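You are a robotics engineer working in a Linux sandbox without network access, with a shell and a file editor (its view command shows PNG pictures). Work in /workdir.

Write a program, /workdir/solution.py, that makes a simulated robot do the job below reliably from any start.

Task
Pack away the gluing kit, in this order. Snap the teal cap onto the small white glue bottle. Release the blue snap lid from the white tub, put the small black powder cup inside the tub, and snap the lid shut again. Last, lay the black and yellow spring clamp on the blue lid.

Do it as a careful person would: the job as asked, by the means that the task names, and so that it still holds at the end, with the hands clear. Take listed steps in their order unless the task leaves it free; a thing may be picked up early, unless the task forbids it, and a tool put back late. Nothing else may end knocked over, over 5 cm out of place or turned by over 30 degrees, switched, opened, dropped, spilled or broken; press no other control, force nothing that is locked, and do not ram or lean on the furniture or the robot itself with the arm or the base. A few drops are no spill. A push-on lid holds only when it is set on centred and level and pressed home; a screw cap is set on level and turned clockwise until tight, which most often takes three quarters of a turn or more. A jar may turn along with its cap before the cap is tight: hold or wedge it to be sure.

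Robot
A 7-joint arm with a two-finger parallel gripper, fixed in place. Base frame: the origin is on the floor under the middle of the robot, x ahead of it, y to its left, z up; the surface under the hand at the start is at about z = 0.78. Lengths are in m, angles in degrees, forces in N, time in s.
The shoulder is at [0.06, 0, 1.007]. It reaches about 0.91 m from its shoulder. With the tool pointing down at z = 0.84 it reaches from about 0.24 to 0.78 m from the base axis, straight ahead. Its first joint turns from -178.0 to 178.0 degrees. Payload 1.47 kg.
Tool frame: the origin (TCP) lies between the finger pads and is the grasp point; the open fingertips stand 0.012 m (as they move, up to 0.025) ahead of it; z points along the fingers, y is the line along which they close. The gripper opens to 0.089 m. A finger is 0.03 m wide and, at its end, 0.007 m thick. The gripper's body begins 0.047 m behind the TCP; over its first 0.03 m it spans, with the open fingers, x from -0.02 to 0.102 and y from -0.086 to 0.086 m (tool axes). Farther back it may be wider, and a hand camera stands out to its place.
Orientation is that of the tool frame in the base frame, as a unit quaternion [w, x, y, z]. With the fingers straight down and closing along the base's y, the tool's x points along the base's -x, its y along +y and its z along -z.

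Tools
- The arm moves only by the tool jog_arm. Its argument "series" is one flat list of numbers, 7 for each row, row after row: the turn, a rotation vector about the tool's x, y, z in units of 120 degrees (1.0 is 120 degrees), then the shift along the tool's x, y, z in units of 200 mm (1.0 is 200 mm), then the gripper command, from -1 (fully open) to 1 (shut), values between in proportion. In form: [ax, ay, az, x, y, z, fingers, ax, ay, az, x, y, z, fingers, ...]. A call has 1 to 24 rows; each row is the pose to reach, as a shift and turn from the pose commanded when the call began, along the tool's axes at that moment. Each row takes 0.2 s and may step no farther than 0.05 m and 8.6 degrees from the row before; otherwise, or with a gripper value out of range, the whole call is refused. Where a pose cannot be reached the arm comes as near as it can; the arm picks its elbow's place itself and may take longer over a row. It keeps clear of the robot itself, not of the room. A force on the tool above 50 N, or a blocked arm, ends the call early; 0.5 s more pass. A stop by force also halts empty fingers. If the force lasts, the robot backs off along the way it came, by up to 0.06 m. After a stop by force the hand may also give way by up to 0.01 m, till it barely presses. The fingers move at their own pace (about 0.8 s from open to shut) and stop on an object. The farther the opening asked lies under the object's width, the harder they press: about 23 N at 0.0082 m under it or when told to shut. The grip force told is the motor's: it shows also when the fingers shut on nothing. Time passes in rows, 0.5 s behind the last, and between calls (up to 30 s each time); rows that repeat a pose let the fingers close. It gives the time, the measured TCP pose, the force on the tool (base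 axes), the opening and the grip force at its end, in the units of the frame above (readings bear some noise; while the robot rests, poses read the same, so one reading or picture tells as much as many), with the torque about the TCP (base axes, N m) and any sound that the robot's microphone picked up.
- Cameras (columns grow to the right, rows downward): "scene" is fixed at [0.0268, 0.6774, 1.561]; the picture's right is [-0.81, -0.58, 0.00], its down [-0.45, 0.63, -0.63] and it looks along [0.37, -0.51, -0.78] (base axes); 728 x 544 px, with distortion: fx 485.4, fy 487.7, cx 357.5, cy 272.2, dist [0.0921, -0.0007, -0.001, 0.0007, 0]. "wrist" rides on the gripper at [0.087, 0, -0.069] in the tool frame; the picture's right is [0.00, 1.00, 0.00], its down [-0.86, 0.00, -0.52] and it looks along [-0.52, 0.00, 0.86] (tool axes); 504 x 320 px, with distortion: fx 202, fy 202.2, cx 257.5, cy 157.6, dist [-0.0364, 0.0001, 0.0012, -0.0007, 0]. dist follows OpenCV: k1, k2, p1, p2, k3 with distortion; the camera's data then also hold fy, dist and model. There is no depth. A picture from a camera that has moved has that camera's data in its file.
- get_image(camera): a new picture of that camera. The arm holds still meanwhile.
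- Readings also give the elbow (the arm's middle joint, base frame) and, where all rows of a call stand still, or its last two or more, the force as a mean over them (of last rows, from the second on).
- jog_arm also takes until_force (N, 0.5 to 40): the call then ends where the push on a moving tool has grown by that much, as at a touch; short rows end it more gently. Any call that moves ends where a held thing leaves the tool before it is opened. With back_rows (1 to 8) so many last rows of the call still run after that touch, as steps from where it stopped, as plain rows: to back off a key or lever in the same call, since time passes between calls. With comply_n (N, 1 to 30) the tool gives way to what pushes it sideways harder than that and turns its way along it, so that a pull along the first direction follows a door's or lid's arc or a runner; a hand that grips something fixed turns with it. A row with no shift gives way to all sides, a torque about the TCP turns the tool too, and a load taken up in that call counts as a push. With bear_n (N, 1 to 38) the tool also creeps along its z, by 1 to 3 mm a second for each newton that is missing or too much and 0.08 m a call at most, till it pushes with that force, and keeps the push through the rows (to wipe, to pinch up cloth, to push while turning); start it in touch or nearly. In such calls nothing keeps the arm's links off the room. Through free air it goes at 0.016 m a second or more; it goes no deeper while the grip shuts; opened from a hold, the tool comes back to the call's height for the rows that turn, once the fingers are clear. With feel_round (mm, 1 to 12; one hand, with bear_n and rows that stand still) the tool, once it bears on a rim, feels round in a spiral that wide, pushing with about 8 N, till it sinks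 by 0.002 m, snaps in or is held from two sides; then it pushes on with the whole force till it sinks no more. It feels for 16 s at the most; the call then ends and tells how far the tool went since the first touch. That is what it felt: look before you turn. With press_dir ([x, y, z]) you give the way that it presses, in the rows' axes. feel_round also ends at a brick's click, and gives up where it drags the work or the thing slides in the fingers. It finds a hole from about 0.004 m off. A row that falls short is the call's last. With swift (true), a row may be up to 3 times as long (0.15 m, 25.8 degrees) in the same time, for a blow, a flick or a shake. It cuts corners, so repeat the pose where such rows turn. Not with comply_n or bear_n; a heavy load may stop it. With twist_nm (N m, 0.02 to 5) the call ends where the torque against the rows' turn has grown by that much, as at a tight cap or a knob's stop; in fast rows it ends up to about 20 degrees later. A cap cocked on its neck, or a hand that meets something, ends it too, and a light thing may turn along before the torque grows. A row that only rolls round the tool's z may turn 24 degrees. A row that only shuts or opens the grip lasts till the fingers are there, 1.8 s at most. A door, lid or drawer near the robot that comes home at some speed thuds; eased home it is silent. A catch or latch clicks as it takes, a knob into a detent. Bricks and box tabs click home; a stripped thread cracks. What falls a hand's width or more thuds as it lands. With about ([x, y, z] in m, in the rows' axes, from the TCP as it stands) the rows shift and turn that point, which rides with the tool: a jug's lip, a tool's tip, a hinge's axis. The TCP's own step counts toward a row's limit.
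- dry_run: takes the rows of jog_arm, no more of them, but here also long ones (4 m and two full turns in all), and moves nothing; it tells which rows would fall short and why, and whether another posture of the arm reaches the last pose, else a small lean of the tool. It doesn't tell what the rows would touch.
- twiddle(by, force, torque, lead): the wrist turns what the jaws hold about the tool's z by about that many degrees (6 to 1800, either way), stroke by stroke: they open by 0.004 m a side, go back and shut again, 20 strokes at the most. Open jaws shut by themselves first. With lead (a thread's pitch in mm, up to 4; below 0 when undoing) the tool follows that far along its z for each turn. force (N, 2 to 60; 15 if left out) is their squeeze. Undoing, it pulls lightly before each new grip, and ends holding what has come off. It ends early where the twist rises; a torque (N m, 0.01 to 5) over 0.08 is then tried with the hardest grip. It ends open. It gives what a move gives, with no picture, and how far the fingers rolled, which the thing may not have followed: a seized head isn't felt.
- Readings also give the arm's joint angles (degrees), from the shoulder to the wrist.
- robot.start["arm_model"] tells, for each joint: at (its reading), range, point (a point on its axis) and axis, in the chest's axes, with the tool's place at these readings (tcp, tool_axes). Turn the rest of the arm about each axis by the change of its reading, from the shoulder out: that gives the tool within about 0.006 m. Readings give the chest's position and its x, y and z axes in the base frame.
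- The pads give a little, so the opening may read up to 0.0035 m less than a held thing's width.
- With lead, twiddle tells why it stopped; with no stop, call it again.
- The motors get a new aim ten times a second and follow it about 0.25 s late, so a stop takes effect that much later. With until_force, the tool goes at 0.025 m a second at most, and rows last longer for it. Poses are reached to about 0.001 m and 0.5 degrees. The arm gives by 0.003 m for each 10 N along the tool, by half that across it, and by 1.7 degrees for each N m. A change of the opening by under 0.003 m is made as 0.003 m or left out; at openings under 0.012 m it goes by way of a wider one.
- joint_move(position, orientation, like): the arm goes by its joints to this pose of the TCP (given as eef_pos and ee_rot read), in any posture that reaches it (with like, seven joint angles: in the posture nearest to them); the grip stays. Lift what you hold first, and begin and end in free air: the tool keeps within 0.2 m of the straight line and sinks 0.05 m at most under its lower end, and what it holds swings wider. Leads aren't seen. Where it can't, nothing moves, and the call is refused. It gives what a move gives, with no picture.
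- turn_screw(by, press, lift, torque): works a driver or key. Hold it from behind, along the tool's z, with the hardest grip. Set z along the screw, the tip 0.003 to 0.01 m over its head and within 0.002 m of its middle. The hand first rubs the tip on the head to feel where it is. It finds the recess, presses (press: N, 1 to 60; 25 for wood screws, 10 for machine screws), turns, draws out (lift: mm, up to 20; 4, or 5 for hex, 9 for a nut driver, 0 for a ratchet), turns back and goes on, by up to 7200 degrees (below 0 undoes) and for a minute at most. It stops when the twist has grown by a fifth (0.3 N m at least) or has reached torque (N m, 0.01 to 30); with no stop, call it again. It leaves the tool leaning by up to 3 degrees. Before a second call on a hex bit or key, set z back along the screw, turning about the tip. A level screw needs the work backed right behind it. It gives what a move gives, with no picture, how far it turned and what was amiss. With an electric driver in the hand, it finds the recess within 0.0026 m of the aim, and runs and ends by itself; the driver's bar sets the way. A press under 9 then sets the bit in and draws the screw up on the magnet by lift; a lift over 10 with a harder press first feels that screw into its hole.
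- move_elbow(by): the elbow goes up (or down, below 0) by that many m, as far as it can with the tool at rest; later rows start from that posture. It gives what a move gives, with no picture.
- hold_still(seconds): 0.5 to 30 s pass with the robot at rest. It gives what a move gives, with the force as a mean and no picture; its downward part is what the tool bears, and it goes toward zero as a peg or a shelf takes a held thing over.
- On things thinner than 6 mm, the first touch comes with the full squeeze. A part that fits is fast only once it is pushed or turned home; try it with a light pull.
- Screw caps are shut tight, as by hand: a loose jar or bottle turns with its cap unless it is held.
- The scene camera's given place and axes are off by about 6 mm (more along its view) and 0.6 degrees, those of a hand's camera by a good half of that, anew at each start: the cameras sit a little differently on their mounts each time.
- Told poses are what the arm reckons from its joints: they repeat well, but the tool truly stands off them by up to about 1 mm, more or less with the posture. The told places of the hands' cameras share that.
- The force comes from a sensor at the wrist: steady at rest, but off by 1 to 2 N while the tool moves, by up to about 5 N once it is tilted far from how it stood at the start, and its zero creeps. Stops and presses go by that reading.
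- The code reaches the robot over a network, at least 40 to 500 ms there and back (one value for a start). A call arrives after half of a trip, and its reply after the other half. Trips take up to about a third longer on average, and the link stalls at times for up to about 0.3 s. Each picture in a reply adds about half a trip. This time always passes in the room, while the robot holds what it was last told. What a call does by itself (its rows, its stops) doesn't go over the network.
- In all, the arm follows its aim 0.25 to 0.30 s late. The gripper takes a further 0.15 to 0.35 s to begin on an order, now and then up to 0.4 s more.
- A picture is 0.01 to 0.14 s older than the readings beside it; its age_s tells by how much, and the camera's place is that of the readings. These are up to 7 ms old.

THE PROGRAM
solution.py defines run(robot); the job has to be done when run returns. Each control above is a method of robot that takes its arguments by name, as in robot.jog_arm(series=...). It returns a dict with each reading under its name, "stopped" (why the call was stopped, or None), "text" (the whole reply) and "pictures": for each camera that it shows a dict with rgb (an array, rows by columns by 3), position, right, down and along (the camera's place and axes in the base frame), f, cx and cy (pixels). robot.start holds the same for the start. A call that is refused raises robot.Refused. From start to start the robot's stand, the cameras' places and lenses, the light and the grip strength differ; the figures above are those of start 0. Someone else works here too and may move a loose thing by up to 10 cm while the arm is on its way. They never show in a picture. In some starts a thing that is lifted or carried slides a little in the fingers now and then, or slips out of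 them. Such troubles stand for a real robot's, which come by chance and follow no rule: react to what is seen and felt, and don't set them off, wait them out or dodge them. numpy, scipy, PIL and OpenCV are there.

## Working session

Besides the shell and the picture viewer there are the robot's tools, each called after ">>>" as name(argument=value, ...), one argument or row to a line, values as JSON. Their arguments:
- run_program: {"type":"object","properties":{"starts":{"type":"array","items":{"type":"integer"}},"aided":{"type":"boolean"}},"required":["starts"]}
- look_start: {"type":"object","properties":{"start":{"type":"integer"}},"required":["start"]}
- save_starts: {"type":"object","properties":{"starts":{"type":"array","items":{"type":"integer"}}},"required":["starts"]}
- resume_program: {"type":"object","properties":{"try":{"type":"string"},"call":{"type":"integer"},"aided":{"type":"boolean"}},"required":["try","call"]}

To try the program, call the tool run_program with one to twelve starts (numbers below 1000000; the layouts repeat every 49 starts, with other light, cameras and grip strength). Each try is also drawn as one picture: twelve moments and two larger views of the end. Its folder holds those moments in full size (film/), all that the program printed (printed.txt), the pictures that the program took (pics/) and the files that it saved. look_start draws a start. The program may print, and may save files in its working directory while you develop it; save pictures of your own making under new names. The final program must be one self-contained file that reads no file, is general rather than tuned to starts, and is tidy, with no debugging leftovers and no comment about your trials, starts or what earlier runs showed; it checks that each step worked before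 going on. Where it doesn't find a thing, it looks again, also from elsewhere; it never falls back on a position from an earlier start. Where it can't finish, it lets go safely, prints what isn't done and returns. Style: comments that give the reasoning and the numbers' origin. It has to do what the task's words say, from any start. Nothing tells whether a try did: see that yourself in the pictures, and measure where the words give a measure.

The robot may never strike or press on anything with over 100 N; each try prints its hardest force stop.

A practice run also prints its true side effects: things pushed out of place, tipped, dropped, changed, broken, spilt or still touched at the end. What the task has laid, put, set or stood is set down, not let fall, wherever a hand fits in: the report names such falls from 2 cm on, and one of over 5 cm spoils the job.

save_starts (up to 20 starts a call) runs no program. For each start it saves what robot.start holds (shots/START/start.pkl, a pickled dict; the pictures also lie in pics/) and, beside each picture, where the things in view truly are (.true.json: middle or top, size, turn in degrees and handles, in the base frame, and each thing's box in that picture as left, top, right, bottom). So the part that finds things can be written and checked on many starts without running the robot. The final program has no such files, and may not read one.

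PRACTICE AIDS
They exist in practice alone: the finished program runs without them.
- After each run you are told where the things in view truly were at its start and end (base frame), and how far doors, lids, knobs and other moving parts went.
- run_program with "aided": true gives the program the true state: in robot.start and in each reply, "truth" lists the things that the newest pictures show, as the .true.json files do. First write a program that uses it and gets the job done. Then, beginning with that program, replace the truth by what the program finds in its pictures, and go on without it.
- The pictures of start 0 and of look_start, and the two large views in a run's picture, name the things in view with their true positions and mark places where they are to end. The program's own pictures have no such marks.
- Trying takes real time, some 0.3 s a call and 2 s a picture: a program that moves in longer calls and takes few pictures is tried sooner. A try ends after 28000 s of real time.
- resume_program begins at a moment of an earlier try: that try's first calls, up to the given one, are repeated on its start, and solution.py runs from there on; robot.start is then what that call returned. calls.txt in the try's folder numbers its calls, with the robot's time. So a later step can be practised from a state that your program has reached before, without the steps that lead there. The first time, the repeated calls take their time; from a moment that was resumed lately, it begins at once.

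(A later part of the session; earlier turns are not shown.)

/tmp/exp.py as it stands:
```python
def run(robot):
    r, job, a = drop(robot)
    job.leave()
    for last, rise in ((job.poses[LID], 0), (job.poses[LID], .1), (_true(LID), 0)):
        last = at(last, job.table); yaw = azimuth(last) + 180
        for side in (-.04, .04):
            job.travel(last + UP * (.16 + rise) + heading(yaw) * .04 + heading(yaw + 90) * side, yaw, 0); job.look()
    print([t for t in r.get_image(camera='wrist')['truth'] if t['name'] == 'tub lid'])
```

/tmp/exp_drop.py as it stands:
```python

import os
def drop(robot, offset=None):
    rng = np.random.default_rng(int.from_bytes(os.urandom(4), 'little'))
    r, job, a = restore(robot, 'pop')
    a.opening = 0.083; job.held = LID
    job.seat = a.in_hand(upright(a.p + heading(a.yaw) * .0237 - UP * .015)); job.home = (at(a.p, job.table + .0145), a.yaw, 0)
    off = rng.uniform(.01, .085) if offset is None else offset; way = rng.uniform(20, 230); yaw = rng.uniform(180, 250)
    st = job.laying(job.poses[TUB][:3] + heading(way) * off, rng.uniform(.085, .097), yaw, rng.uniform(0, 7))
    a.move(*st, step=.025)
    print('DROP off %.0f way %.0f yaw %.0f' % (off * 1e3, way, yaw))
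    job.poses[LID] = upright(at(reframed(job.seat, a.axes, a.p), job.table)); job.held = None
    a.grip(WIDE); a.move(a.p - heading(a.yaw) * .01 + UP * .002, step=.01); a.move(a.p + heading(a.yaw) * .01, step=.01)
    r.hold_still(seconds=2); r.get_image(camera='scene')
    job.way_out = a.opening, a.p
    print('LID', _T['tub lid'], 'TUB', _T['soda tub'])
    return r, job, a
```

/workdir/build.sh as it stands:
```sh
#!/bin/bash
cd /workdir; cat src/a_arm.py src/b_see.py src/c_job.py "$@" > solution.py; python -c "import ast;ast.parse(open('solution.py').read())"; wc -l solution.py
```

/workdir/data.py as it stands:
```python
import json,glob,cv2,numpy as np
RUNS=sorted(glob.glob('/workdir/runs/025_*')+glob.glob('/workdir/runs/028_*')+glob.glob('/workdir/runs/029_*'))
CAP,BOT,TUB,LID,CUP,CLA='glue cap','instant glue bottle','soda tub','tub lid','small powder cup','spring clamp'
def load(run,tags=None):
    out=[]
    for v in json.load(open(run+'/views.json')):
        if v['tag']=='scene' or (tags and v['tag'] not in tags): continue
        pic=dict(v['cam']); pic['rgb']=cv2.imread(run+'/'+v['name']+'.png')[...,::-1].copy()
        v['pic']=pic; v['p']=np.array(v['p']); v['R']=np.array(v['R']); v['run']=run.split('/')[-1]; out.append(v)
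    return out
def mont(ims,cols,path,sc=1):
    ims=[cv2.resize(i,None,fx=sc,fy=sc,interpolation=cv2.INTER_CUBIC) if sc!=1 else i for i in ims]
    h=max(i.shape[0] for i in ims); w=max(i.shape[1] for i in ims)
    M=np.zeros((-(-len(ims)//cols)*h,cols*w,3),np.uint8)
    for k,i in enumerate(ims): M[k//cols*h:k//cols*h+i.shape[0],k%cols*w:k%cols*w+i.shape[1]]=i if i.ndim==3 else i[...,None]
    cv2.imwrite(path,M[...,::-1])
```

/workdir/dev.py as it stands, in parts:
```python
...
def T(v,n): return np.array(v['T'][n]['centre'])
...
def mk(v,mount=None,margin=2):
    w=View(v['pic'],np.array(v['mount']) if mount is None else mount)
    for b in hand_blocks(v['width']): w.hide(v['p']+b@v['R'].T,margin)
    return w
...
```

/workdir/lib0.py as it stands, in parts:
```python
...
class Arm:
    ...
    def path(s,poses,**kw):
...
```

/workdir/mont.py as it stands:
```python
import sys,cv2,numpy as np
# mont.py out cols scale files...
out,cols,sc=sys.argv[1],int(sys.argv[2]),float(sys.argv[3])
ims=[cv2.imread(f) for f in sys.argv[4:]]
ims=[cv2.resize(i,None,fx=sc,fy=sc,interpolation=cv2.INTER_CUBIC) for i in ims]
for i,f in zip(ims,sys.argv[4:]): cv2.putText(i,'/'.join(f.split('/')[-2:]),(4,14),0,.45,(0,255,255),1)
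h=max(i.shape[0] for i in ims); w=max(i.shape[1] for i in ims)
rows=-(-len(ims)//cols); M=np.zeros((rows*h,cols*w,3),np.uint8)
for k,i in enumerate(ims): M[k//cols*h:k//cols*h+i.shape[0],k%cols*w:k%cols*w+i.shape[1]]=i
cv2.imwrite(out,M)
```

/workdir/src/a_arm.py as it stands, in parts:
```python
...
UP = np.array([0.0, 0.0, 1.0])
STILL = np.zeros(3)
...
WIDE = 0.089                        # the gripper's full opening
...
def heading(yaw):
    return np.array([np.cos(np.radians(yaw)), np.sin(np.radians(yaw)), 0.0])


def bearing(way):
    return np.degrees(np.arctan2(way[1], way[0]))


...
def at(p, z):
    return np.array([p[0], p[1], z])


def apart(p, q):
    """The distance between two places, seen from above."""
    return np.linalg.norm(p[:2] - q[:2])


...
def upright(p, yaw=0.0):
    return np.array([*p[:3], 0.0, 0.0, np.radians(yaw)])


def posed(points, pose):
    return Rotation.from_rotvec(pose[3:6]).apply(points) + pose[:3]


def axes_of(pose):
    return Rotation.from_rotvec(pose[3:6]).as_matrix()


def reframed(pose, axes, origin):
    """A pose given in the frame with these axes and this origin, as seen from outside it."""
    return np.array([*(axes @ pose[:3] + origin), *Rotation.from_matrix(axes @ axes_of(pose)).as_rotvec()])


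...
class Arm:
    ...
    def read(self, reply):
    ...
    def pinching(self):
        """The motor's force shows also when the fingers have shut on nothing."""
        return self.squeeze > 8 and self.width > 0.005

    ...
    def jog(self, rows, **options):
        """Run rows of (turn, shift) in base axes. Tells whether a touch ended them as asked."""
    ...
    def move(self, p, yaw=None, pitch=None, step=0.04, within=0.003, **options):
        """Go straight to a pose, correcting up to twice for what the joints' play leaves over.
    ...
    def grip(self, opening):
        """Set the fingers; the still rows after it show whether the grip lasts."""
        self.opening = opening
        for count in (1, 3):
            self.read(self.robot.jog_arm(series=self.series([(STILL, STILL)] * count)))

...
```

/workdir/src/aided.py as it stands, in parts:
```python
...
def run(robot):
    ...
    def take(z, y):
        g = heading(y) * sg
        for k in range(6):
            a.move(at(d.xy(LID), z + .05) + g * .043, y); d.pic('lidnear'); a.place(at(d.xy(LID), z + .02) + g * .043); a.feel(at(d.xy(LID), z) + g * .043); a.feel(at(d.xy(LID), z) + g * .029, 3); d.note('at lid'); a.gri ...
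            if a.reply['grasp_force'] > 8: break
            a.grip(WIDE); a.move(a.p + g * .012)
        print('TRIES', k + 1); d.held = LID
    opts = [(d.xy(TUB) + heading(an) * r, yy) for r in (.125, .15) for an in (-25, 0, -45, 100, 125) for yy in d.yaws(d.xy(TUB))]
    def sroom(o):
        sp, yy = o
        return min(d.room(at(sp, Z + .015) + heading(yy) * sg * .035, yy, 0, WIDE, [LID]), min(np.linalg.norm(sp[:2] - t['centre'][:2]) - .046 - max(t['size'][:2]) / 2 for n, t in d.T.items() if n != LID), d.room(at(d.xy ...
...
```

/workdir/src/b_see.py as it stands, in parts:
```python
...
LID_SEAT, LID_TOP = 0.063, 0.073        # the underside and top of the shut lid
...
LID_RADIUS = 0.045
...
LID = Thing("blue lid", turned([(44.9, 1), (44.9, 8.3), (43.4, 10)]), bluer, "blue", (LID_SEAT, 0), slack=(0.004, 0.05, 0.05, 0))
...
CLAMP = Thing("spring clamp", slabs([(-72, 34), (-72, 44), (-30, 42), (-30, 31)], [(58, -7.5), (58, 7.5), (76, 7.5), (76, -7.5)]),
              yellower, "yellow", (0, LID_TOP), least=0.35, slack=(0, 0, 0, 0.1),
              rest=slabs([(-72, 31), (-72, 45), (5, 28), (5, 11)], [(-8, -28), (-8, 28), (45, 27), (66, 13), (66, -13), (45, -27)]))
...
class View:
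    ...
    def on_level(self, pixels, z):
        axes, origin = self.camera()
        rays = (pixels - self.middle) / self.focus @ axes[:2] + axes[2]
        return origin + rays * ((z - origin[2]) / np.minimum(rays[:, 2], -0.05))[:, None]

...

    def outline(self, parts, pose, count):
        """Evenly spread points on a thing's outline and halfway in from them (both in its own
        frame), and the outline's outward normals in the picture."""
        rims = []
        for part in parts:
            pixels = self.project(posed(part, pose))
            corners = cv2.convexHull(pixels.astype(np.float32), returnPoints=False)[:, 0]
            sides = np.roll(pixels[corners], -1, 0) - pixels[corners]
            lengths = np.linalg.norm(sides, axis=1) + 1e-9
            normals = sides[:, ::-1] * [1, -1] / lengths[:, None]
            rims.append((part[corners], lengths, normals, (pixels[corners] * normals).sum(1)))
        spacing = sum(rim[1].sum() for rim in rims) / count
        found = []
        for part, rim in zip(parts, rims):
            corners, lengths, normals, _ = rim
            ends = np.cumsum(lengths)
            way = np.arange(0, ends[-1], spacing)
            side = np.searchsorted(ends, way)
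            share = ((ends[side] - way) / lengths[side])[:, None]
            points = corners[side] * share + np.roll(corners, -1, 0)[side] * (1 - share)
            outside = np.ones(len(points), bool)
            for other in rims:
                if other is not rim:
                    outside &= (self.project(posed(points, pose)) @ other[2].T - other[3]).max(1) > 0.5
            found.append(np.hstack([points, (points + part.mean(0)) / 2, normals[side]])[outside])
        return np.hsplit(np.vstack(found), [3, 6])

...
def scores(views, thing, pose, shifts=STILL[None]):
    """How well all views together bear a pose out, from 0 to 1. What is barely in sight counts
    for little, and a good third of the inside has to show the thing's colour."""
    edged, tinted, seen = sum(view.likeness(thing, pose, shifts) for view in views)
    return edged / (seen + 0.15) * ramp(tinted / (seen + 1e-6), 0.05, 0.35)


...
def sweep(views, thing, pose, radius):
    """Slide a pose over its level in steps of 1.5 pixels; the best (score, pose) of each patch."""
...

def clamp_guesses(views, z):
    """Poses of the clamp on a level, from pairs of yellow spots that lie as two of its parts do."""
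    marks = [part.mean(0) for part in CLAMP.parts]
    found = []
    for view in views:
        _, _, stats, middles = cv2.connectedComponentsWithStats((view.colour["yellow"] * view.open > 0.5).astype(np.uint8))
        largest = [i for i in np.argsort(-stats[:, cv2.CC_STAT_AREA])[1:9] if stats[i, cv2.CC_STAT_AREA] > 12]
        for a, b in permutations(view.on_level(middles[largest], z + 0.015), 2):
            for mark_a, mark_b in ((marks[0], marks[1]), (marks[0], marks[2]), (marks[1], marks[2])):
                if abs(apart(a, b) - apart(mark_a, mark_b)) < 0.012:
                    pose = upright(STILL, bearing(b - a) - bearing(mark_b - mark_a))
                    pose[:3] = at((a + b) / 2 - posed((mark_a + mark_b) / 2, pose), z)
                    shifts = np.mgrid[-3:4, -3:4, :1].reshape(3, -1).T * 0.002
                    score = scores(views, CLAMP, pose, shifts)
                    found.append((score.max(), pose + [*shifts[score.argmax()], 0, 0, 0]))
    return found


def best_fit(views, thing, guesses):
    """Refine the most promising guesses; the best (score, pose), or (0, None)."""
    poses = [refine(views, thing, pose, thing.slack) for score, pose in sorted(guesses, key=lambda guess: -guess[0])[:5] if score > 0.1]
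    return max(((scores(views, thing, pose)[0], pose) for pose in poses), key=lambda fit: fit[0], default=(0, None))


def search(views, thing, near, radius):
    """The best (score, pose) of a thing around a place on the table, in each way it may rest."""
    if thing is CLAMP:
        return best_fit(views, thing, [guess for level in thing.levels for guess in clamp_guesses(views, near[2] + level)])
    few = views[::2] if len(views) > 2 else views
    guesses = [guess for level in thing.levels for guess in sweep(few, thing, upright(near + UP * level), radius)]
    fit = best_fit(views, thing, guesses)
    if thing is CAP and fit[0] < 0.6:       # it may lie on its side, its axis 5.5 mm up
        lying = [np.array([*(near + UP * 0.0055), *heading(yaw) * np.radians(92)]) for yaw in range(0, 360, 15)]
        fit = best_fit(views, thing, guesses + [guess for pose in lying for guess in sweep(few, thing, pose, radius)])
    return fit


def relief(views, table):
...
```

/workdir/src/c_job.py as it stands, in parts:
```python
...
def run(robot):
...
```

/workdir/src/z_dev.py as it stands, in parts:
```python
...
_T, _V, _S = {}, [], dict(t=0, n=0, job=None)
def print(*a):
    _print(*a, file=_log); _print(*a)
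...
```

```bash
cd /workdir && python - <<'EOF'
s=open('/tmp/exp_drop.py').read()
s=s.replace("""    a.grip(WIDE); a.move(a.p - heading(a.yaw) * .01 + UP * .002, step=.01); a.move(a.p + heading(a.yaw) * .01, step=.01)
""","""    for k in range(6):
        a.grip(0); r.get_image(camera='scene'); print('w', a.width, _T['tub lid'])
        if not a.pinching(): break
        a.grip(WIDE)
        try: a.jog([(STILL, -heading(a.yaw) * .05)] * 2 + [(STILL, STILL)] * 2, swift=True)
        except Setback: break
    a.grip(WIDE)
""")
open('/tmp/exp_drop.py','w').write(s)
EOF
./build.sh src/z_dev.py /tmp/state.py /tmp/exp_drop.py /tmp/exp.py
```

```text
1179 solution.py
```

>>> resume_program(
  try="043_start31",
  call=186,
  aided=true,
)

```text
start 31: the program ran to its end; ended at 325 s after 31 calls; force stops 0; side effects: none; picture: runs/048_start31/film.png
truly, at the start (base frame, m): instant glue bottle middle [0.679, 0.099, 0.823], turned -45.0 degrees; soda tub middle [0.438, 0.226, 0.815], turned -45.0 degrees; small powder cup middle [0.544, 0.333, 0.796], turned -45.0 degrees; spring clamp middle [0.285, 0.495, 0.792], turned -45.0 degrees; tub lid middle [0.438, 0.226, 0.848], turned -45.0 degrees; pipe lamp body middle [0.494, 0.508, 0.836], turned -69.0 degrees
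truly, at the end (base frame, m): instant glue bottle middle [0.679, 0.1, 0.823], turned -45.0 degrees; soda tub middle [0.439, 0.228, 0.815], turned -45.0 degrees; small powder cup middle [0.441, 0.227, 0.806], turned -67.0 degrees; spring clamp middle [0.285, 0.495, 0.792], turned -45.0 degrees; tub lid middle [0.436, 0.241, 0.852], turned -60.0 degrees; glue cap middle [0.679, 0.1, 0.86], turned -44.0 degrees; pipe lamp body middle [0.494, 0.508, 0.836], turned -69.0 degrees; teaspoon middle [0.774, 0.188, 0.787], turned 37.0 degrees
DROP off 11 way 107 yaw 208
w 0.0887 {'centre': [0.435, 0.239, 0.881], 'yaw': -60.0, 'tilt': 2}
w 0.0 {'centre': [0.436, 0.241, 0.852], 'yaw': -60.0, 'tilt': 9}
LID {'centre': [0.436, 0.241, 0.852], 'yaw': -60.0, 'tilt': 9} TUB {'centre': [0.439, 0.228, 0.815], 'yaw': -45.0, 'tilt': 0}
[{'name': 'tub lid', 'centre': [0.436, 0.241, 0.852], 'size': [0.092, 0.092, 0.01], 'yaw': -60.0, 'tilt': 9, 'foot_top_z': [0.839, 0.865]}]
```

```bash
cd /workdir && ls runs | tail -3 && tail -12 solution.py && diff <(cat src/a_arm.py src/b_see.py src/c_job.py) <(head -n $(cat src/a_arm.py src/b_see.py src/c_job.py | wc -l) solution.py) && echo same
```

```text
046_start71
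047_start31
048_start31
    r.hold_still(seconds=2); r.get_image(camera='scene')
    job.way_out = a.opening, a.p
    print('LID', _T['tub lid'], 'TUB', _T['soda tub'])
    return r, job, a
def run(robot):
    r, job, a = drop(robot)
    job.leave()
    for last, rise in ((job.poses[LID], 0), (job.poses[LID], .1), (_true(LID), 0)):
        last = at(last, job.table); yaw = azimuth(last) + 180
        for side in (-.04, .04):
            job.travel(last + UP * (.16 + rise) + heading(yaw) * .04 + heading(yaw + 90) * side, yaw, 0); job.look()
    print([t for t in r.get_image(camera='wrist')['truth'] if t['name'] == 'tub lid'])
same
```

>>> resume_program(
  try="043_start31",
  call=186,
  aided=true,
)

```text
start 31: the program ran to its end; ended at 326 s after 31 calls; force stops 0; side effects: none; picture: runs/049_start31/film.png
truly, at the start (base frame, m): instant glue bottle middle [0.679, 0.099, 0.823], turned -45.0 degrees; soda tub middle [0.438, 0.226, 0.815], turned -45.0 degrees; small powder cup middle [0.544, 0.333, 0.796], turned -45.0 degrees; spring clamp middle [0.285, 0.495, 0.792], turned -45.0 degrees; tub lid middle [0.438, 0.226, 0.848], turned -45.0 degrees; pipe lamp body middle [0.494, 0.508, 0.836], turned -69.0 degrees
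truly, at the end (base frame, m): instant glue bottle middle [0.679, 0.1, 0.823], turned -45.0 degrees; soda tub middle [0.439, 0.228, 0.815], turned -45.0 degrees; small powder cup middle [0.441, 0.227, 0.806], turned -67.0 degrees; spring clamp middle [0.285, 0.495, 0.792], turned -45.0 degrees; tub lid middle [0.488, 0.26, 0.822], turned -71.0 degrees; glue cap middle [0.679, 0.1, 0.86], turned -44.0 degrees; pipe lamp body middle [0.494, 0.508, 0.836], turned -69.0 degrees; teaspoon middle [0.774, 0.188, 0.787], turned 37.0 degrees; eraser middle [0.884, 0.304, 0.786], turned 25.0 degrees
DROP off 80 way 31 yaw 187
w 0.0887 {'centre': [0.507, 0.27, 0.87], 'yaw': -82.0, 'tilt': 5}
w 0.0 {'centre': [0.488, 0.26, 0.822], 'yaw': -71.0, 'tilt': 58}
LID {'centre': [0.488, 0.26, 0.822], 'yaw': -71.0, 'tilt': 58} TUB {'centre': [0.439, 0.228, 0.815], 'yaw': -45.0, 'tilt': 0}
[{'name': 'tub lid', 'centre': [0.488, 0.26, 0.822], 'size': [0.092, 0.092, 0.01], 'yaw': -71.0, 'tilt': 58, 'foot_top_z': [0.767, 0.876]}]
```

>>> resume_program(
  try="043_start31",
  call=186,
  aided=true,
)

```text
start 31: the program ran to its end; ended at 327 s after 31 calls; force stops 0; side effects: none; picture: runs/050_start31/film.png
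truly, at the start (base frame, m): instant glue bottle middle [0.679, 0.099, 0.823], turned -45.0 degrees; soda tub middle [0.438, 0.226, 0.815], turned -45.0 degrees; small powder cup middle [0.544, 0.333, 0.796], turned -45.0 degrees; spring clamp middle [0.285, 0.495, 0.792], turned -45.0 degrees; tub lid middle [0.438, 0.226, 0.848], turned -45.0 degrees; pipe lamp body middle [0.494, 0.508, 0.836], turned -69.0 degrees
truly, at the end (base frame, m): instant glue bottle middle [0.679, 0.1, 0.823], turned -45.0 degrees; soda tub middle [0.439, 0.228, 0.815], turned -45.0 degrees; small powder cup middle [0.441, 0.227, 0.806], turned -67.0 degrees; spring clamp middle [0.285, 0.495, 0.792], turned -45.0 degrees; tub lid middle [0.479, 0.257, 0.824], turned -68.0 degrees; glue cap middle [0.679, 0.1, 0.86], turned -44.0 degrees; pipe lamp body middle [0.494, 0.508, 0.836], turned -69.0 degrees; teaspoon middle [0.774, 0.188, 0.787], turned 37.0 degrees
DROP off 59 way 32 yaw 183
w 0.0887 {'centre': [0.489, 0.259, 0.87], 'yaw': -86.0, 'tilt': 7}
w 0.0 {'centre': [0.479, 0.257, 0.824], 'yaw': -68.0, 'tilt': 70}
LID {'centre': [0.479, 0.257, 0.824], 'yaw': -68.0, 'tilt': 70} TUB {'centre': [0.439, 0.228, 0.815], 'yaw': -45.0, 'tilt': 0}
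[{'name': 'tub lid', 'centre': [0.479, 0.257, 0.824], 'size': [0.092, 0.092, 0.01], 'yaw': -68.0, 'tilt': 70, 'foot_top_z': [0.762, 0.886]}]
```

>>> resume_program(
  try="043_start31",
  call=186,
  aided=true,
)

```text
start 31: the program ran to its end; ended at 326 s after 33 calls; force stops 0; side effects: none; picture: runs/051_start31/film.png
truly, at the start (base frame, m): instant glue bottle middle [0.679, 0.099, 0.823], turned -45.0 degrees; soda tub middle [0.438, 0.226, 0.815], turned -45.0 degrees; small powder cup middle [0.544, 0.333, 0.796], turned -45.0 degrees; spring clamp middle [0.285, 0.495, 0.792], turned -45.0 degrees; tub lid middle [0.438, 0.226, 0.848], turned -45.0 degrees; pipe lamp body middle [0.494, 0.508, 0.836], turned -69.0 degrees
truly, at the end (base frame, m): instant glue bottle middle [0.679, 0.1, 0.823], turned -45.0 degrees; soda tub middle [0.439, 0.228, 0.815], turned -45.0 degrees; spring clamp middle [0.285, 0.495, 0.792], turned -45.0 degrees; tub lid middle [0.442, 0.242, 0.852], turned -60.0 degrees; glue cap middle [0.679, 0.1, 0.86], turned -44.0 degrees; pipe lamp body middle [0.494, 0.508, 0.836], turned -69.0 degrees; teaspoon middle [0.774, 0.188, 0.787], turned 37.0 degrees
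DROP off 12 way 76 yaw 208
w 0.0887 {'centre': [0.441, 0.241, 0.879], 'yaw': -61.0, 'tilt': 4}
w 0.0 {'centre': [0.442, 0.242, 0.852], 'yaw': -60.0, 'tilt': 9}
LID {'centre': [0.442, 0.242, 0.852], 'yaw': -60.0, 'tilt': 9} TUB {'centre': [0.439, 0.228, 0.815], 'yaw': -45.0, 'tilt': 0}
[{'name': 'tub lid', 'centre': [0.442, 0.242, 0.852], 'size': [0.092, 0.092, 0.01], 'yaw': -60.0, 'tilt': 9, 'foot_top_z': [0.837, 0.867]}]
```

>>> resume_program(
  try="043_start31",
  call=186,
  aided=true,
)

```text
start 31: the program ran to its end; ended at 325 s after 31 calls; force stops 0; side effects: none; picture: runs/052_start31/film.png
truly, at the start (base frame, m): instant glue bottle middle [0.679, 0.099, 0.823], turned -45.0 degrees; soda tub middle [0.438, 0.226, 0.815], turned -45.0 degrees; small powder cup middle [0.544, 0.333, 0.796], turned -45.0 degrees; spring clamp middle [0.285, 0.495, 0.792], turned -45.0 degrees; tub lid middle [0.438, 0.226, 0.848], turned -45.0 degrees; pipe lamp body middle [0.494, 0.508, 0.836], turned -69.0 degrees
truly, at the end (base frame, m): instant glue bottle middle [0.679, 0.1, 0.823], turned -45.0 degrees; soda tub middle [0.439, 0.228, 0.815], turned -45.0 degrees; small powder cup middle [0.441, 0.227, 0.806], turned -67.0 degrees; spring clamp middle [0.285, 0.495, 0.792], turned -45.0 degrees; tub lid middle [0.517, 0.323, 0.785], turned -21.0 degrees; glue cap middle [0.679, 0.1, 0.86], turned -44.0 degrees; pipe lamp body middle [0.494, 0.508, 0.836], turned -69.0 degrees; teaspoon middle [0.774, 0.188, 0.787], turned 37.0 degrees; eraser middle [0.884, 0.304, 0.786], turned 25.0 degrees
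DROP off 42 way 48 yaw 214
w 0.0887 {'centre': [0.466, 0.26, 0.873], 'yaw': -54.0, 'tilt': 4}
w 0.0 {'centre': [0.517, 0.323, 0.785], 'yaw': -21.0, 'tilt': 180}
LID {'centre': [0.517, 0.323, 0.785], 'yaw': -21.0, 'tilt': 180} TUB {'centre': [0.439, 0.228, 0.815], 'yaw': -45.0, 'tilt': 0}
[{'name': 'tub lid', 'centre': [0.517, 0.323, 0.785], 'size': [0.092, 0.092, 0.01], 'yaw': -21.0, 'tilt': 180, 'foot_top_z': [0.78, 0.789]}]
```

>>> resume_program(
  try="043_start31",
  call=186,
  aided=true,
)

```text
start 31: the program ran to its end; ended at 327 s after 32 calls; force stops 0; side effects: none; picture: runs/053_start31/film.png
truly, at the start (base frame, m): instant glue bottle middle [0.679, 0.099, 0.823], turned -45.0 degrees; soda tub middle [0.438, 0.226, 0.815], turned -45.0 degrees; small powder cup middle [0.544, 0.333, 0.796], turned -45.0 degrees; spring clamp middle [0.285, 0.495, 0.792], turned -45.0 degrees; tub lid middle [0.438, 0.226, 0.848], turned -45.0 degrees; pipe lamp body middle [0.494, 0.508, 0.836], turned -69.0 degrees
truly, at the end (base frame, m): instant glue bottle middle [0.679, 0.1, 0.823], turned -45.0 degrees; soda tub middle [0.439, 0.228, 0.815], turned -45.0 degrees; small powder cup middle [0.441, 0.227, 0.806], turned -67.0 degrees; spring clamp middle [0.285, 0.495, 0.792], turned -45.0 degrees; tub lid middle [0.427, 0.278, 0.823], turned -53.0 degrees; glue cap middle [0.679, 0.1, 0.86], turned -44.0 degrees; pipe lamp body middle [0.494, 0.508, 0.836], turned -69.0 degrees; teaspoon middle [0.774, 0.188, 0.787], turned 37.0 degrees
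DROP off 53 way 105 yaw 202
w 0.0887 {'centre': [0.425, 0.28, 0.877], 'yaw': -67.0, 'tilt': 2}
w 0.0 {'centre': [0.425, 0.287, 0.825], 'yaw': -36.0, 'tilt': 77}
LID {'centre': [0.427, 0.278, 0.823], 'yaw': -53.0, 'tilt': 66} TUB {'centre': [0.439, 0.228, 0.815], 'yaw': -45.0, 'tilt': 0}
[{'name': 'tub lid', 'centre': [0.427, 0.278, 0.823], 'size': [0.092, 0.092, 0.01], 'yaw': -53.0, 'tilt': 66, 'foot_top_z': [0.772, 0.875]}]
```

>>> resume_program(
  try="043_start31",
  call=186,
  aided=true,
)

```text
start 31: the program ran to its end; ended at 324 s after 31 calls; force stops 0; side effects: none; picture: runs/054_start31/film.png
truly, at the start (base frame, m): instant glue bottle middle [0.679, 0.099, 0.823], turned -45.0 degrees; soda tub middle [0.438, 0.226, 0.815], turned -45.0 degrees; small powder cup middle [0.544, 0.333, 0.796], turned -45.0 degrees; spring clamp middle [0.285, 0.495, 0.792], turned -45.0 degrees; tub lid middle [0.438, 0.226, 0.848], turned -45.0 degrees; pipe lamp body middle [0.494, 0.508, 0.836], turned -69.0 degrees
truly, at the end (base frame, m): instant glue bottle middle [0.679, 0.1, 0.823], turned -45.0 degrees; soda tub middle [0.439, 0.228, 0.815], turned -45.0 degrees; small powder cup middle [0.441, 0.227, 0.806], turned -67.0 degrees; spring clamp middle [0.285, 0.495, 0.792], turned -45.0 degrees; tub lid middle [0.429, 0.247, 0.851], turned -40.0 degrees; glue cap middle [0.679, 0.1, 0.86], turned -44.0 degrees; pipe lamp body middle [0.494, 0.508, 0.836], turned -69.0 degrees; teaspoon middle [0.774, 0.188, 0.787], turned 37.0 degrees
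DROP off 18 way 118 yaw 229
w 0.0887 {'centre': [0.43, 0.244, 0.875], 'yaw': -40.0, 'tilt': 1}
w 0.0 {'centre': [0.429, 0.247, 0.851], 'yaw': -40.0, 'tilt': 10}
LID {'centre': [0.429, 0.247, 0.851], 'yaw': -40.0, 'tilt': 10} TUB {'centre': [0.439, 0.228, 0.815], 'yaw': -45.0, 'tilt': 0}
[{'name': 'tub lid', 'centre': [0.429, 0.247, 0.851], 'size': [0.092, 0.092, 0.01], 'yaw': -40.0, 'tilt': 10, 'foot_top_z': [0.836, 0.867]}]
```

```bash
cd /workdir && ls runs/049_start31; cat dev.py; python - <<'EOF'
import json
fs=[]
for r in ('048','049','050','052','053'):
    V=json.load(open(f'runs/{r}_start31/views.json')); w=[v['name'] for v in V if v['tag']=='wrist']
    fs+=[f'runs/{r}_start31/{w[i]}.png' for i in (0,1,4)]
import subprocess; subprocess.run(['python','mont.py','/tmp/m.png','3','1']+fs)
EOF
```

```text
calls.log
calls.txt
film
film.png
log.txt
pics
printed.txt
solution.py
v000.png
v001.png
v002.png
v003.png
v004.png
v005.png
v006.png
v007.png
v008.png
v009.png
v010.png
views.json
from data import *
import data as D
exec(open('/workdir/src/a_arm.py').read()); exec(open('/workdir/src/b_see.py').read())
K=dict(cap=CAP,lid=LID,tub=TUB,cup=CUP,bottle=BOTTLE,clamp=CLAMP)
NM=dict(cap=(D.CAP,.014),bottle=(D.BOT,.043),cup=(D.CUP,.016),tub=(D.TUB,.035),lid=(D.LID,.005),clamp=(D.CLA,.012))
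def T(v,n): return np.array(v['T'][n]['centre'])
def draw(view,parts,pose,s=4,pad=12,extra=None):
    pts,_,nor=view.outline(parts,pose,90); px=view.project(posed(pts,pose))
    lo=np.clip(px.min(0)-pad,0,[500,316]).astype(int); hi=np.clip(px.max(0)+pad,4,[504,320]).astype(int)
    im=np.clip(view.rgb,0,255).astype(np.uint8)[lo[1]:hi[1],lo[0]:hi[0]]
    if s<0: s=-s/max(im.shape[:2])
    im=cv2.resize(im,None,fx=s,fy=s,interpolation=cv2.INTER_CUBIC)
    for q in px: cv2.circle(im,tuple(((q-lo+.5)*s).astype(int)),1,(255,0,0),-1)
    if extra: cv2.putText(im,extra,(2,12),0,.4,(255,255,0),1)
    return im
def mk(v,mount=None,margin=2):
    w=View(v['pic'],np.array(v['mount']) if mount is None else mount)
    for b in hand_blocks(v['width']): w.hide(v['p']+b@v['R'].T,margin)
    return w
def truepose(v,k):
    n,h=NM[k]
    if k=='clamp': y=v['T'][n]['yaw']; return upright(T(v,n)-heading(y+90)*.022-UP*h,y)
    return upright(T(v,n)-UP*h)
```

View /tmp/m.png

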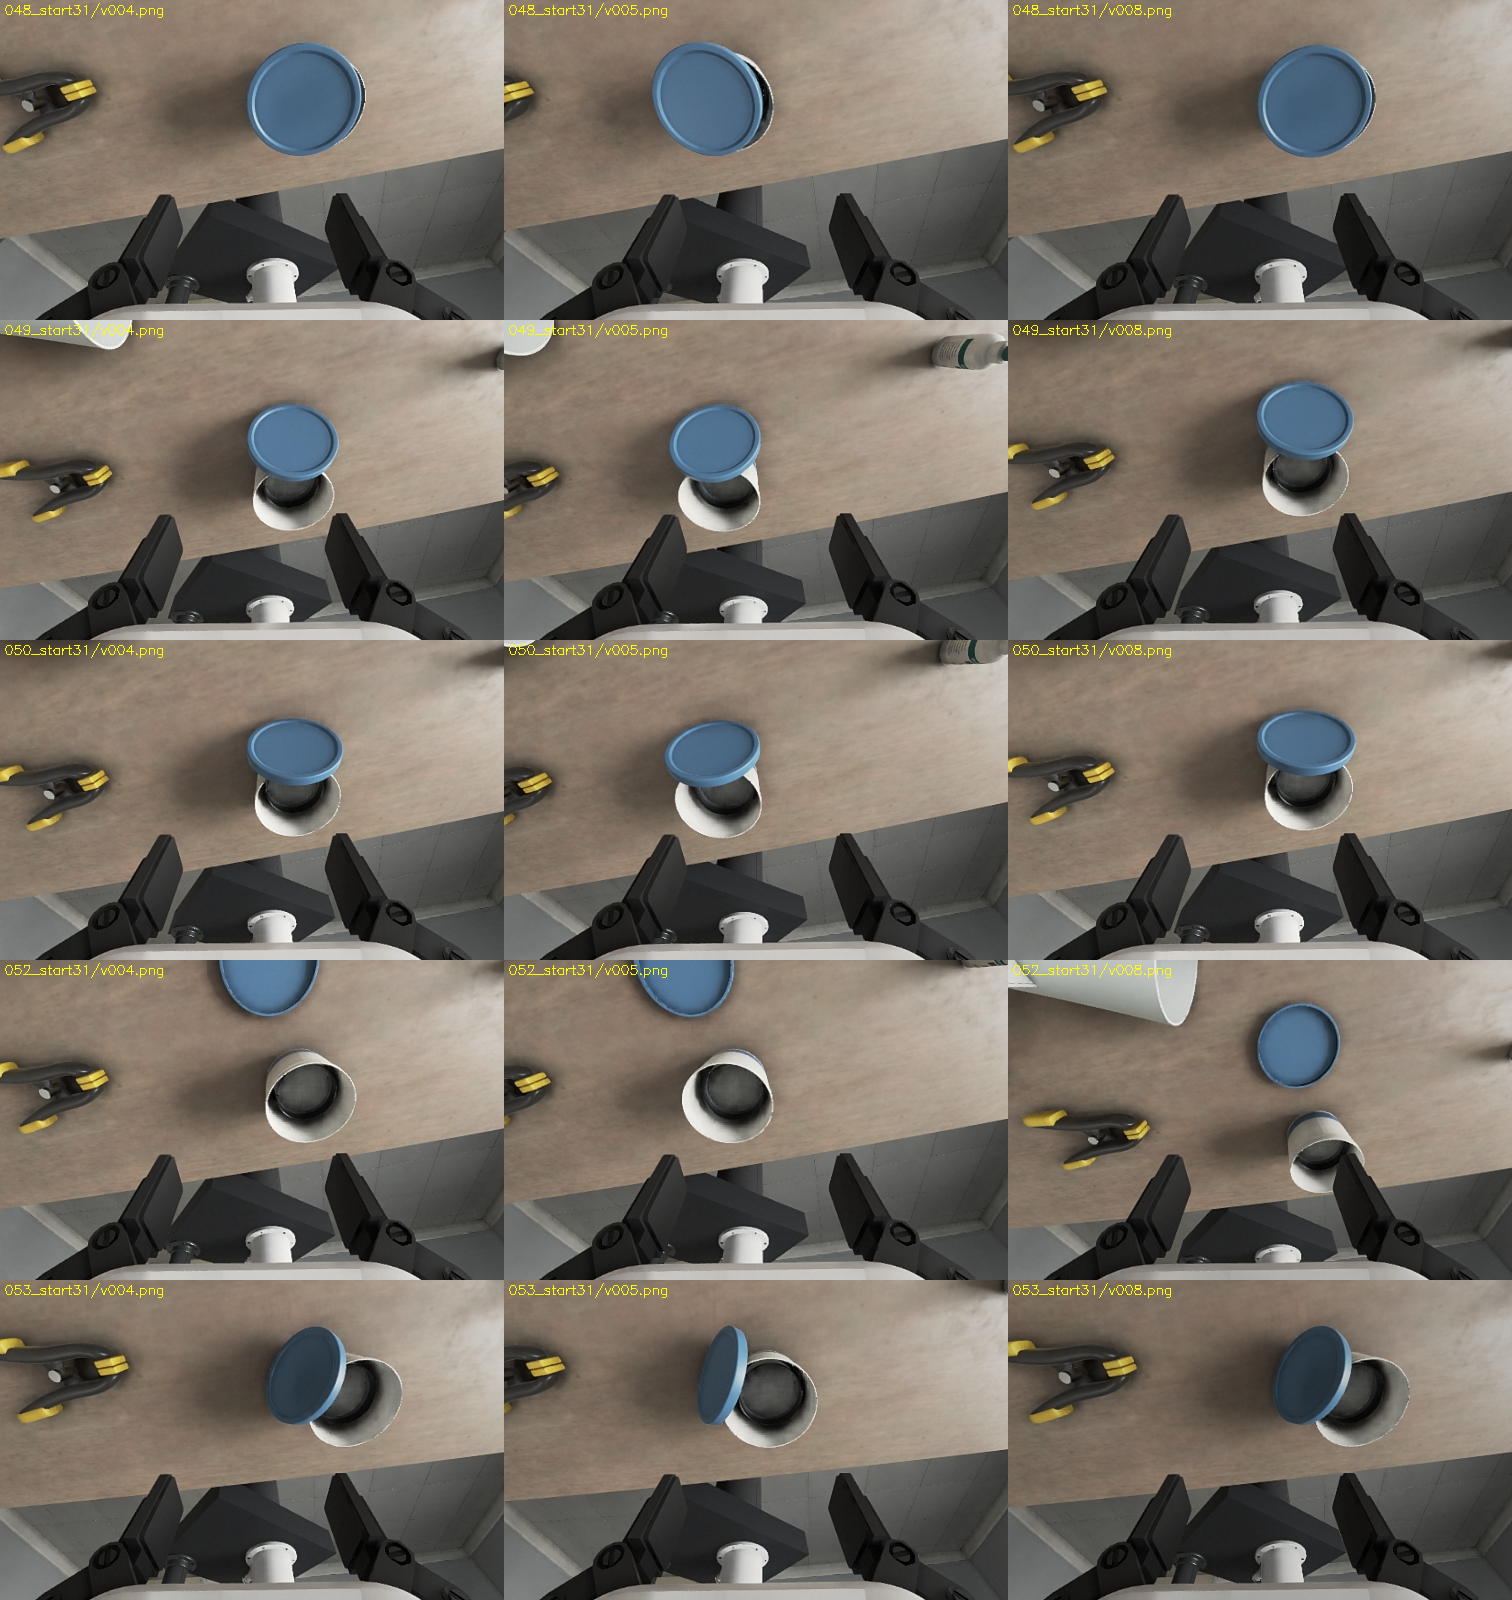

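```bash
cd /workdir && python - <<'EOF'
a=open('src/a_arm.py').read()
a=a.replace('''def reframed(pose, axes, origin):''','''def tilt_of(pose):
    return np.degrees(np.arccos(min(1, axes_of(pose)[2, 2])))


def uphill(pose):
    """The bearing in which a tilted thing's underside rises."""
    return bearing(-axes_of(pose)[:, 2])


def reframed(pose, axes, origin):''')
open('src/a_arm.py','w').write(a)
b=open('src/b_see.py').read()
old=b[b.index('def clamp_guesses'):b.index('def best_fit')]
new='''def nudged(views, thing, pose):
    """The best (score, pose) within 6 mm of a guess."""
    shifts = np.mgrid[-3:4, -3:4, :1].reshape(3, -1).T * 0.002
    score = scores(views, thing, pose, shifts)
    return score.max(), pose + [*shifts[score.argmax()], 0, 0, 0]


def clamp_guesses(views, z):
    """Poses of the clamp on a level, from pairs of yellow spots that lie as two of its parts do."""
    marks = [part.mean(0) for part in CLAMP.parts]
    found = []
    for view in views:
        for a, b in permutations(view.on_level(view.spots("yellow", 8), z + 0.015), 2):
            for mark_a, mark_b in ((marks[0], marks[1]), (marks[0], marks[2]), (marks[1], marks[2])):
                if abs(apart(a, b) - apart(mark_a, mark_b)) < 0.012:
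                    pose = upright(STILL, bearing(b - a) - bearing(mark_b - mark_a))
                    pose[:3] = at((a + b) / 2 - posed((mark_a + mark_b) / 2, pose), z)
                    found.append(nudged(views, CLAMP, pose))
    return found


def tilted_lid_guesses(views, table):
    """Poses around the largest blue spot of each view: askew on the tub's rim, where one side
    stands a skirt's depth higher, or with one edge on the table."""
    rests = [(10, LID_TOP)] + [(tilt, LID_RADIUS * np.sin(np.radians(tilt)) + 0.003) for tilt in (12, 25, 40, 52, 64, 76)]
    found = []
    for view in views:
        for tilt, height in rests:
            for middle in view.on_level(view.spots("blue", 1), table + height):
                for yaw in range(0, 360, 20):
                    pose = np.array([*STILL, *heading(yaw) * np.radians(tilt)])
                    pose[:3] = middle - posed([0, 0, 0.005], pose)
                    found.append(nudged(views, LID, pose))
    return found


'''
b=b.replace(old,new)
b=b.replace('''    def outline(self, parts, pose, count):''','''    def spots(self, colour, count):
        """The middles of the largest patches of a colour."""
        _, _, stats, middles = cv2.connectedComponentsWithStats((self.colour[colour] * self.open > 0.5).astype(np.uint8))
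        areas = stats[1:, cv2.CC_STAT_AREA]
        return middles[1:][[i for i in np.argsort(-areas)[:count] if areas[i] > 12]]

    def outline(self, parts, pose, count):''')
b=b.replace('''        fit = best_fit(views, thing, guesses + [guess for pose in lying for guess in sweep(few, thing, pose, radius)])
''','''        fit = best_fit(views, thing, guesses + [guess for pose in lying for guess in sweep(few, thing, pose, radius)])
    if thing is LID and fit[0] < 0.7:       # it may have fallen askew
        fit = max(fit, best_fit(views, thing, tilted_lid_guesses(few, near[2])), key=lambda fit: fit[0])
''')
open('src/b_see.py','w').write(b)
EOF
cat > /tmp/t1.py <<'EOF'
import sys; sys.path.insert(0,'/workdir')
from dev import *
import time
for r in ('048','049','050','051','052','053','054'):
    V=[v for v in load('/workdir/runs/%s_start31'%r) if v['tag']=='wrist']
    for i in (0,2,4):
        vs=[mk(v) for v in V[i:i+2]]; t=V[5]['T']['tub lid']; c=np.array(t['centre'])
        t0=time.time(); s,p=search(vs,LID,at(c+[.02,.01,0],.78),.13+.1*(i==2))
        print(r,i,'true tilt',t['tilt'],'score %.2f'%s, None if p is None else ('tilt %.1f uphill %.0f to tub %.0f'%(tilt_of(p),uphill(p),bearing(T(V[5],'soda tub')-c)),np.round((posed([0,0,.005],p)-c)*1e3,1)),'%.1fs'%(time.time()-t0))
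EOF
python /tmp/t1.py
```

```text
048 0 true tilt 9 score 0.85 ('tilt 8.4 uphill -77 to tub -77', array([ 1.2, -1.2,  0.2])) 0.5s
048 2 true tilt 9 score 0.83 ('tilt 7.8 uphill -73 to tub -77', array([ 1.1, -1.1,  0.6])) 0.6s
048 4 true tilt 9 score 0.84 ('tilt 8.2 uphill -76 to tub -77', array([ 1.2, -1.1, -0.1])) 0.5s
049 0 true tilt 58 score 0.82 ('tilt 57.2 uphill -147 to tub -147', array([ 0.6, -1.3, -0.6])) 0.8s
049 2 true tilt 58 score 0.81 ('tilt 57.3 uphill -147 to tub -147', array([ 0.6, -1.2, -1.1])) 0.9s
049 4 true tilt 58 score 0.81 ('tilt 57.2 uphill -146 to tub -147', array([ 0.3, -1.4, -1. ])) 0.8s
050 0 true tilt 70 score 0.79 ('tilt 69.6 uphill -145 to tub -144', array([ 0.9, -0.9, -0. ])) 0.8s
050 2 true tilt 70 score 0.77 ('tilt 69.6 uphill -145 to tub -144', array([ 0.9, -1. ,  0.2])) 0.9s
050 4 true tilt 70 score 0.80 ('tilt 69.6 uphill -145 to tub -144', array([ 0.9, -1. ,  0. ])) 0.8s
051 0 true tilt 9 score 0.84 ('tilt 8.9 uphill -103 to tub -102', array([ 1.3, -0.5, -0. ])) 0.5s
051 2 true tilt 9 score 0.84 ('tilt 8.0 uphill -98 to tub -102', array([ 1.2, -0.4,  0.2])) 0.6s
051 4 true tilt 9 score 0.83 ('tilt 8.7 uphill -99 to tub -102', array([ 1.4, -0.6,  0.1])) 0.6s
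052 0 true tilt 180 score 0.80 ('tilt 0.8 uphill 2 to tub -129', array([ 0.5, -0.5,  1.1])) 0.4s
052 2 true tilt 180 score 0.78 ('tilt 0.8 uphill 12 to tub -129', array([ 0.3, -0.6,  1.6])) 0.5s
052 4 true tilt 180 score 0.85 ('tilt 1.9 uphill -155 to tub -129', array([ 1.2, -0.5,  1.1])) 0.5s
053 0 true tilt 66 score 0.77 ('tilt 65.6 uphill -79 to tub -77', array([ 1.1, -1. ,  0.2])) 0.8s
053 2 true tilt 66 score 0.75 ('tilt 65.3 uphill -79 to tub -77', array([ 0.9, -1. ,  0.3])) 0.9s
053 4 true tilt 66 score 0.78 ('tilt 65.5 uphill -79 to tub -77', array([ 0.9, -1.1,  0.5])) 0.8s
054 0 true tilt 10 score 0.84 ('tilt 9.5 uphill -63 to tub -62', array([ 1.1, -1. ,  0.2])) 0.6s
054 2 true tilt 10 score 0.84 ('tilt 9.0 uphill -62 to tub -62', array([ 1.1, -1.2,  0.3])) 0.6s
054 4 true tilt 10 score 0.84 ('tilt 9.5 uphill -65 to tub -62', array([ 1. , -1.2, -0. ])) 0.5s
```

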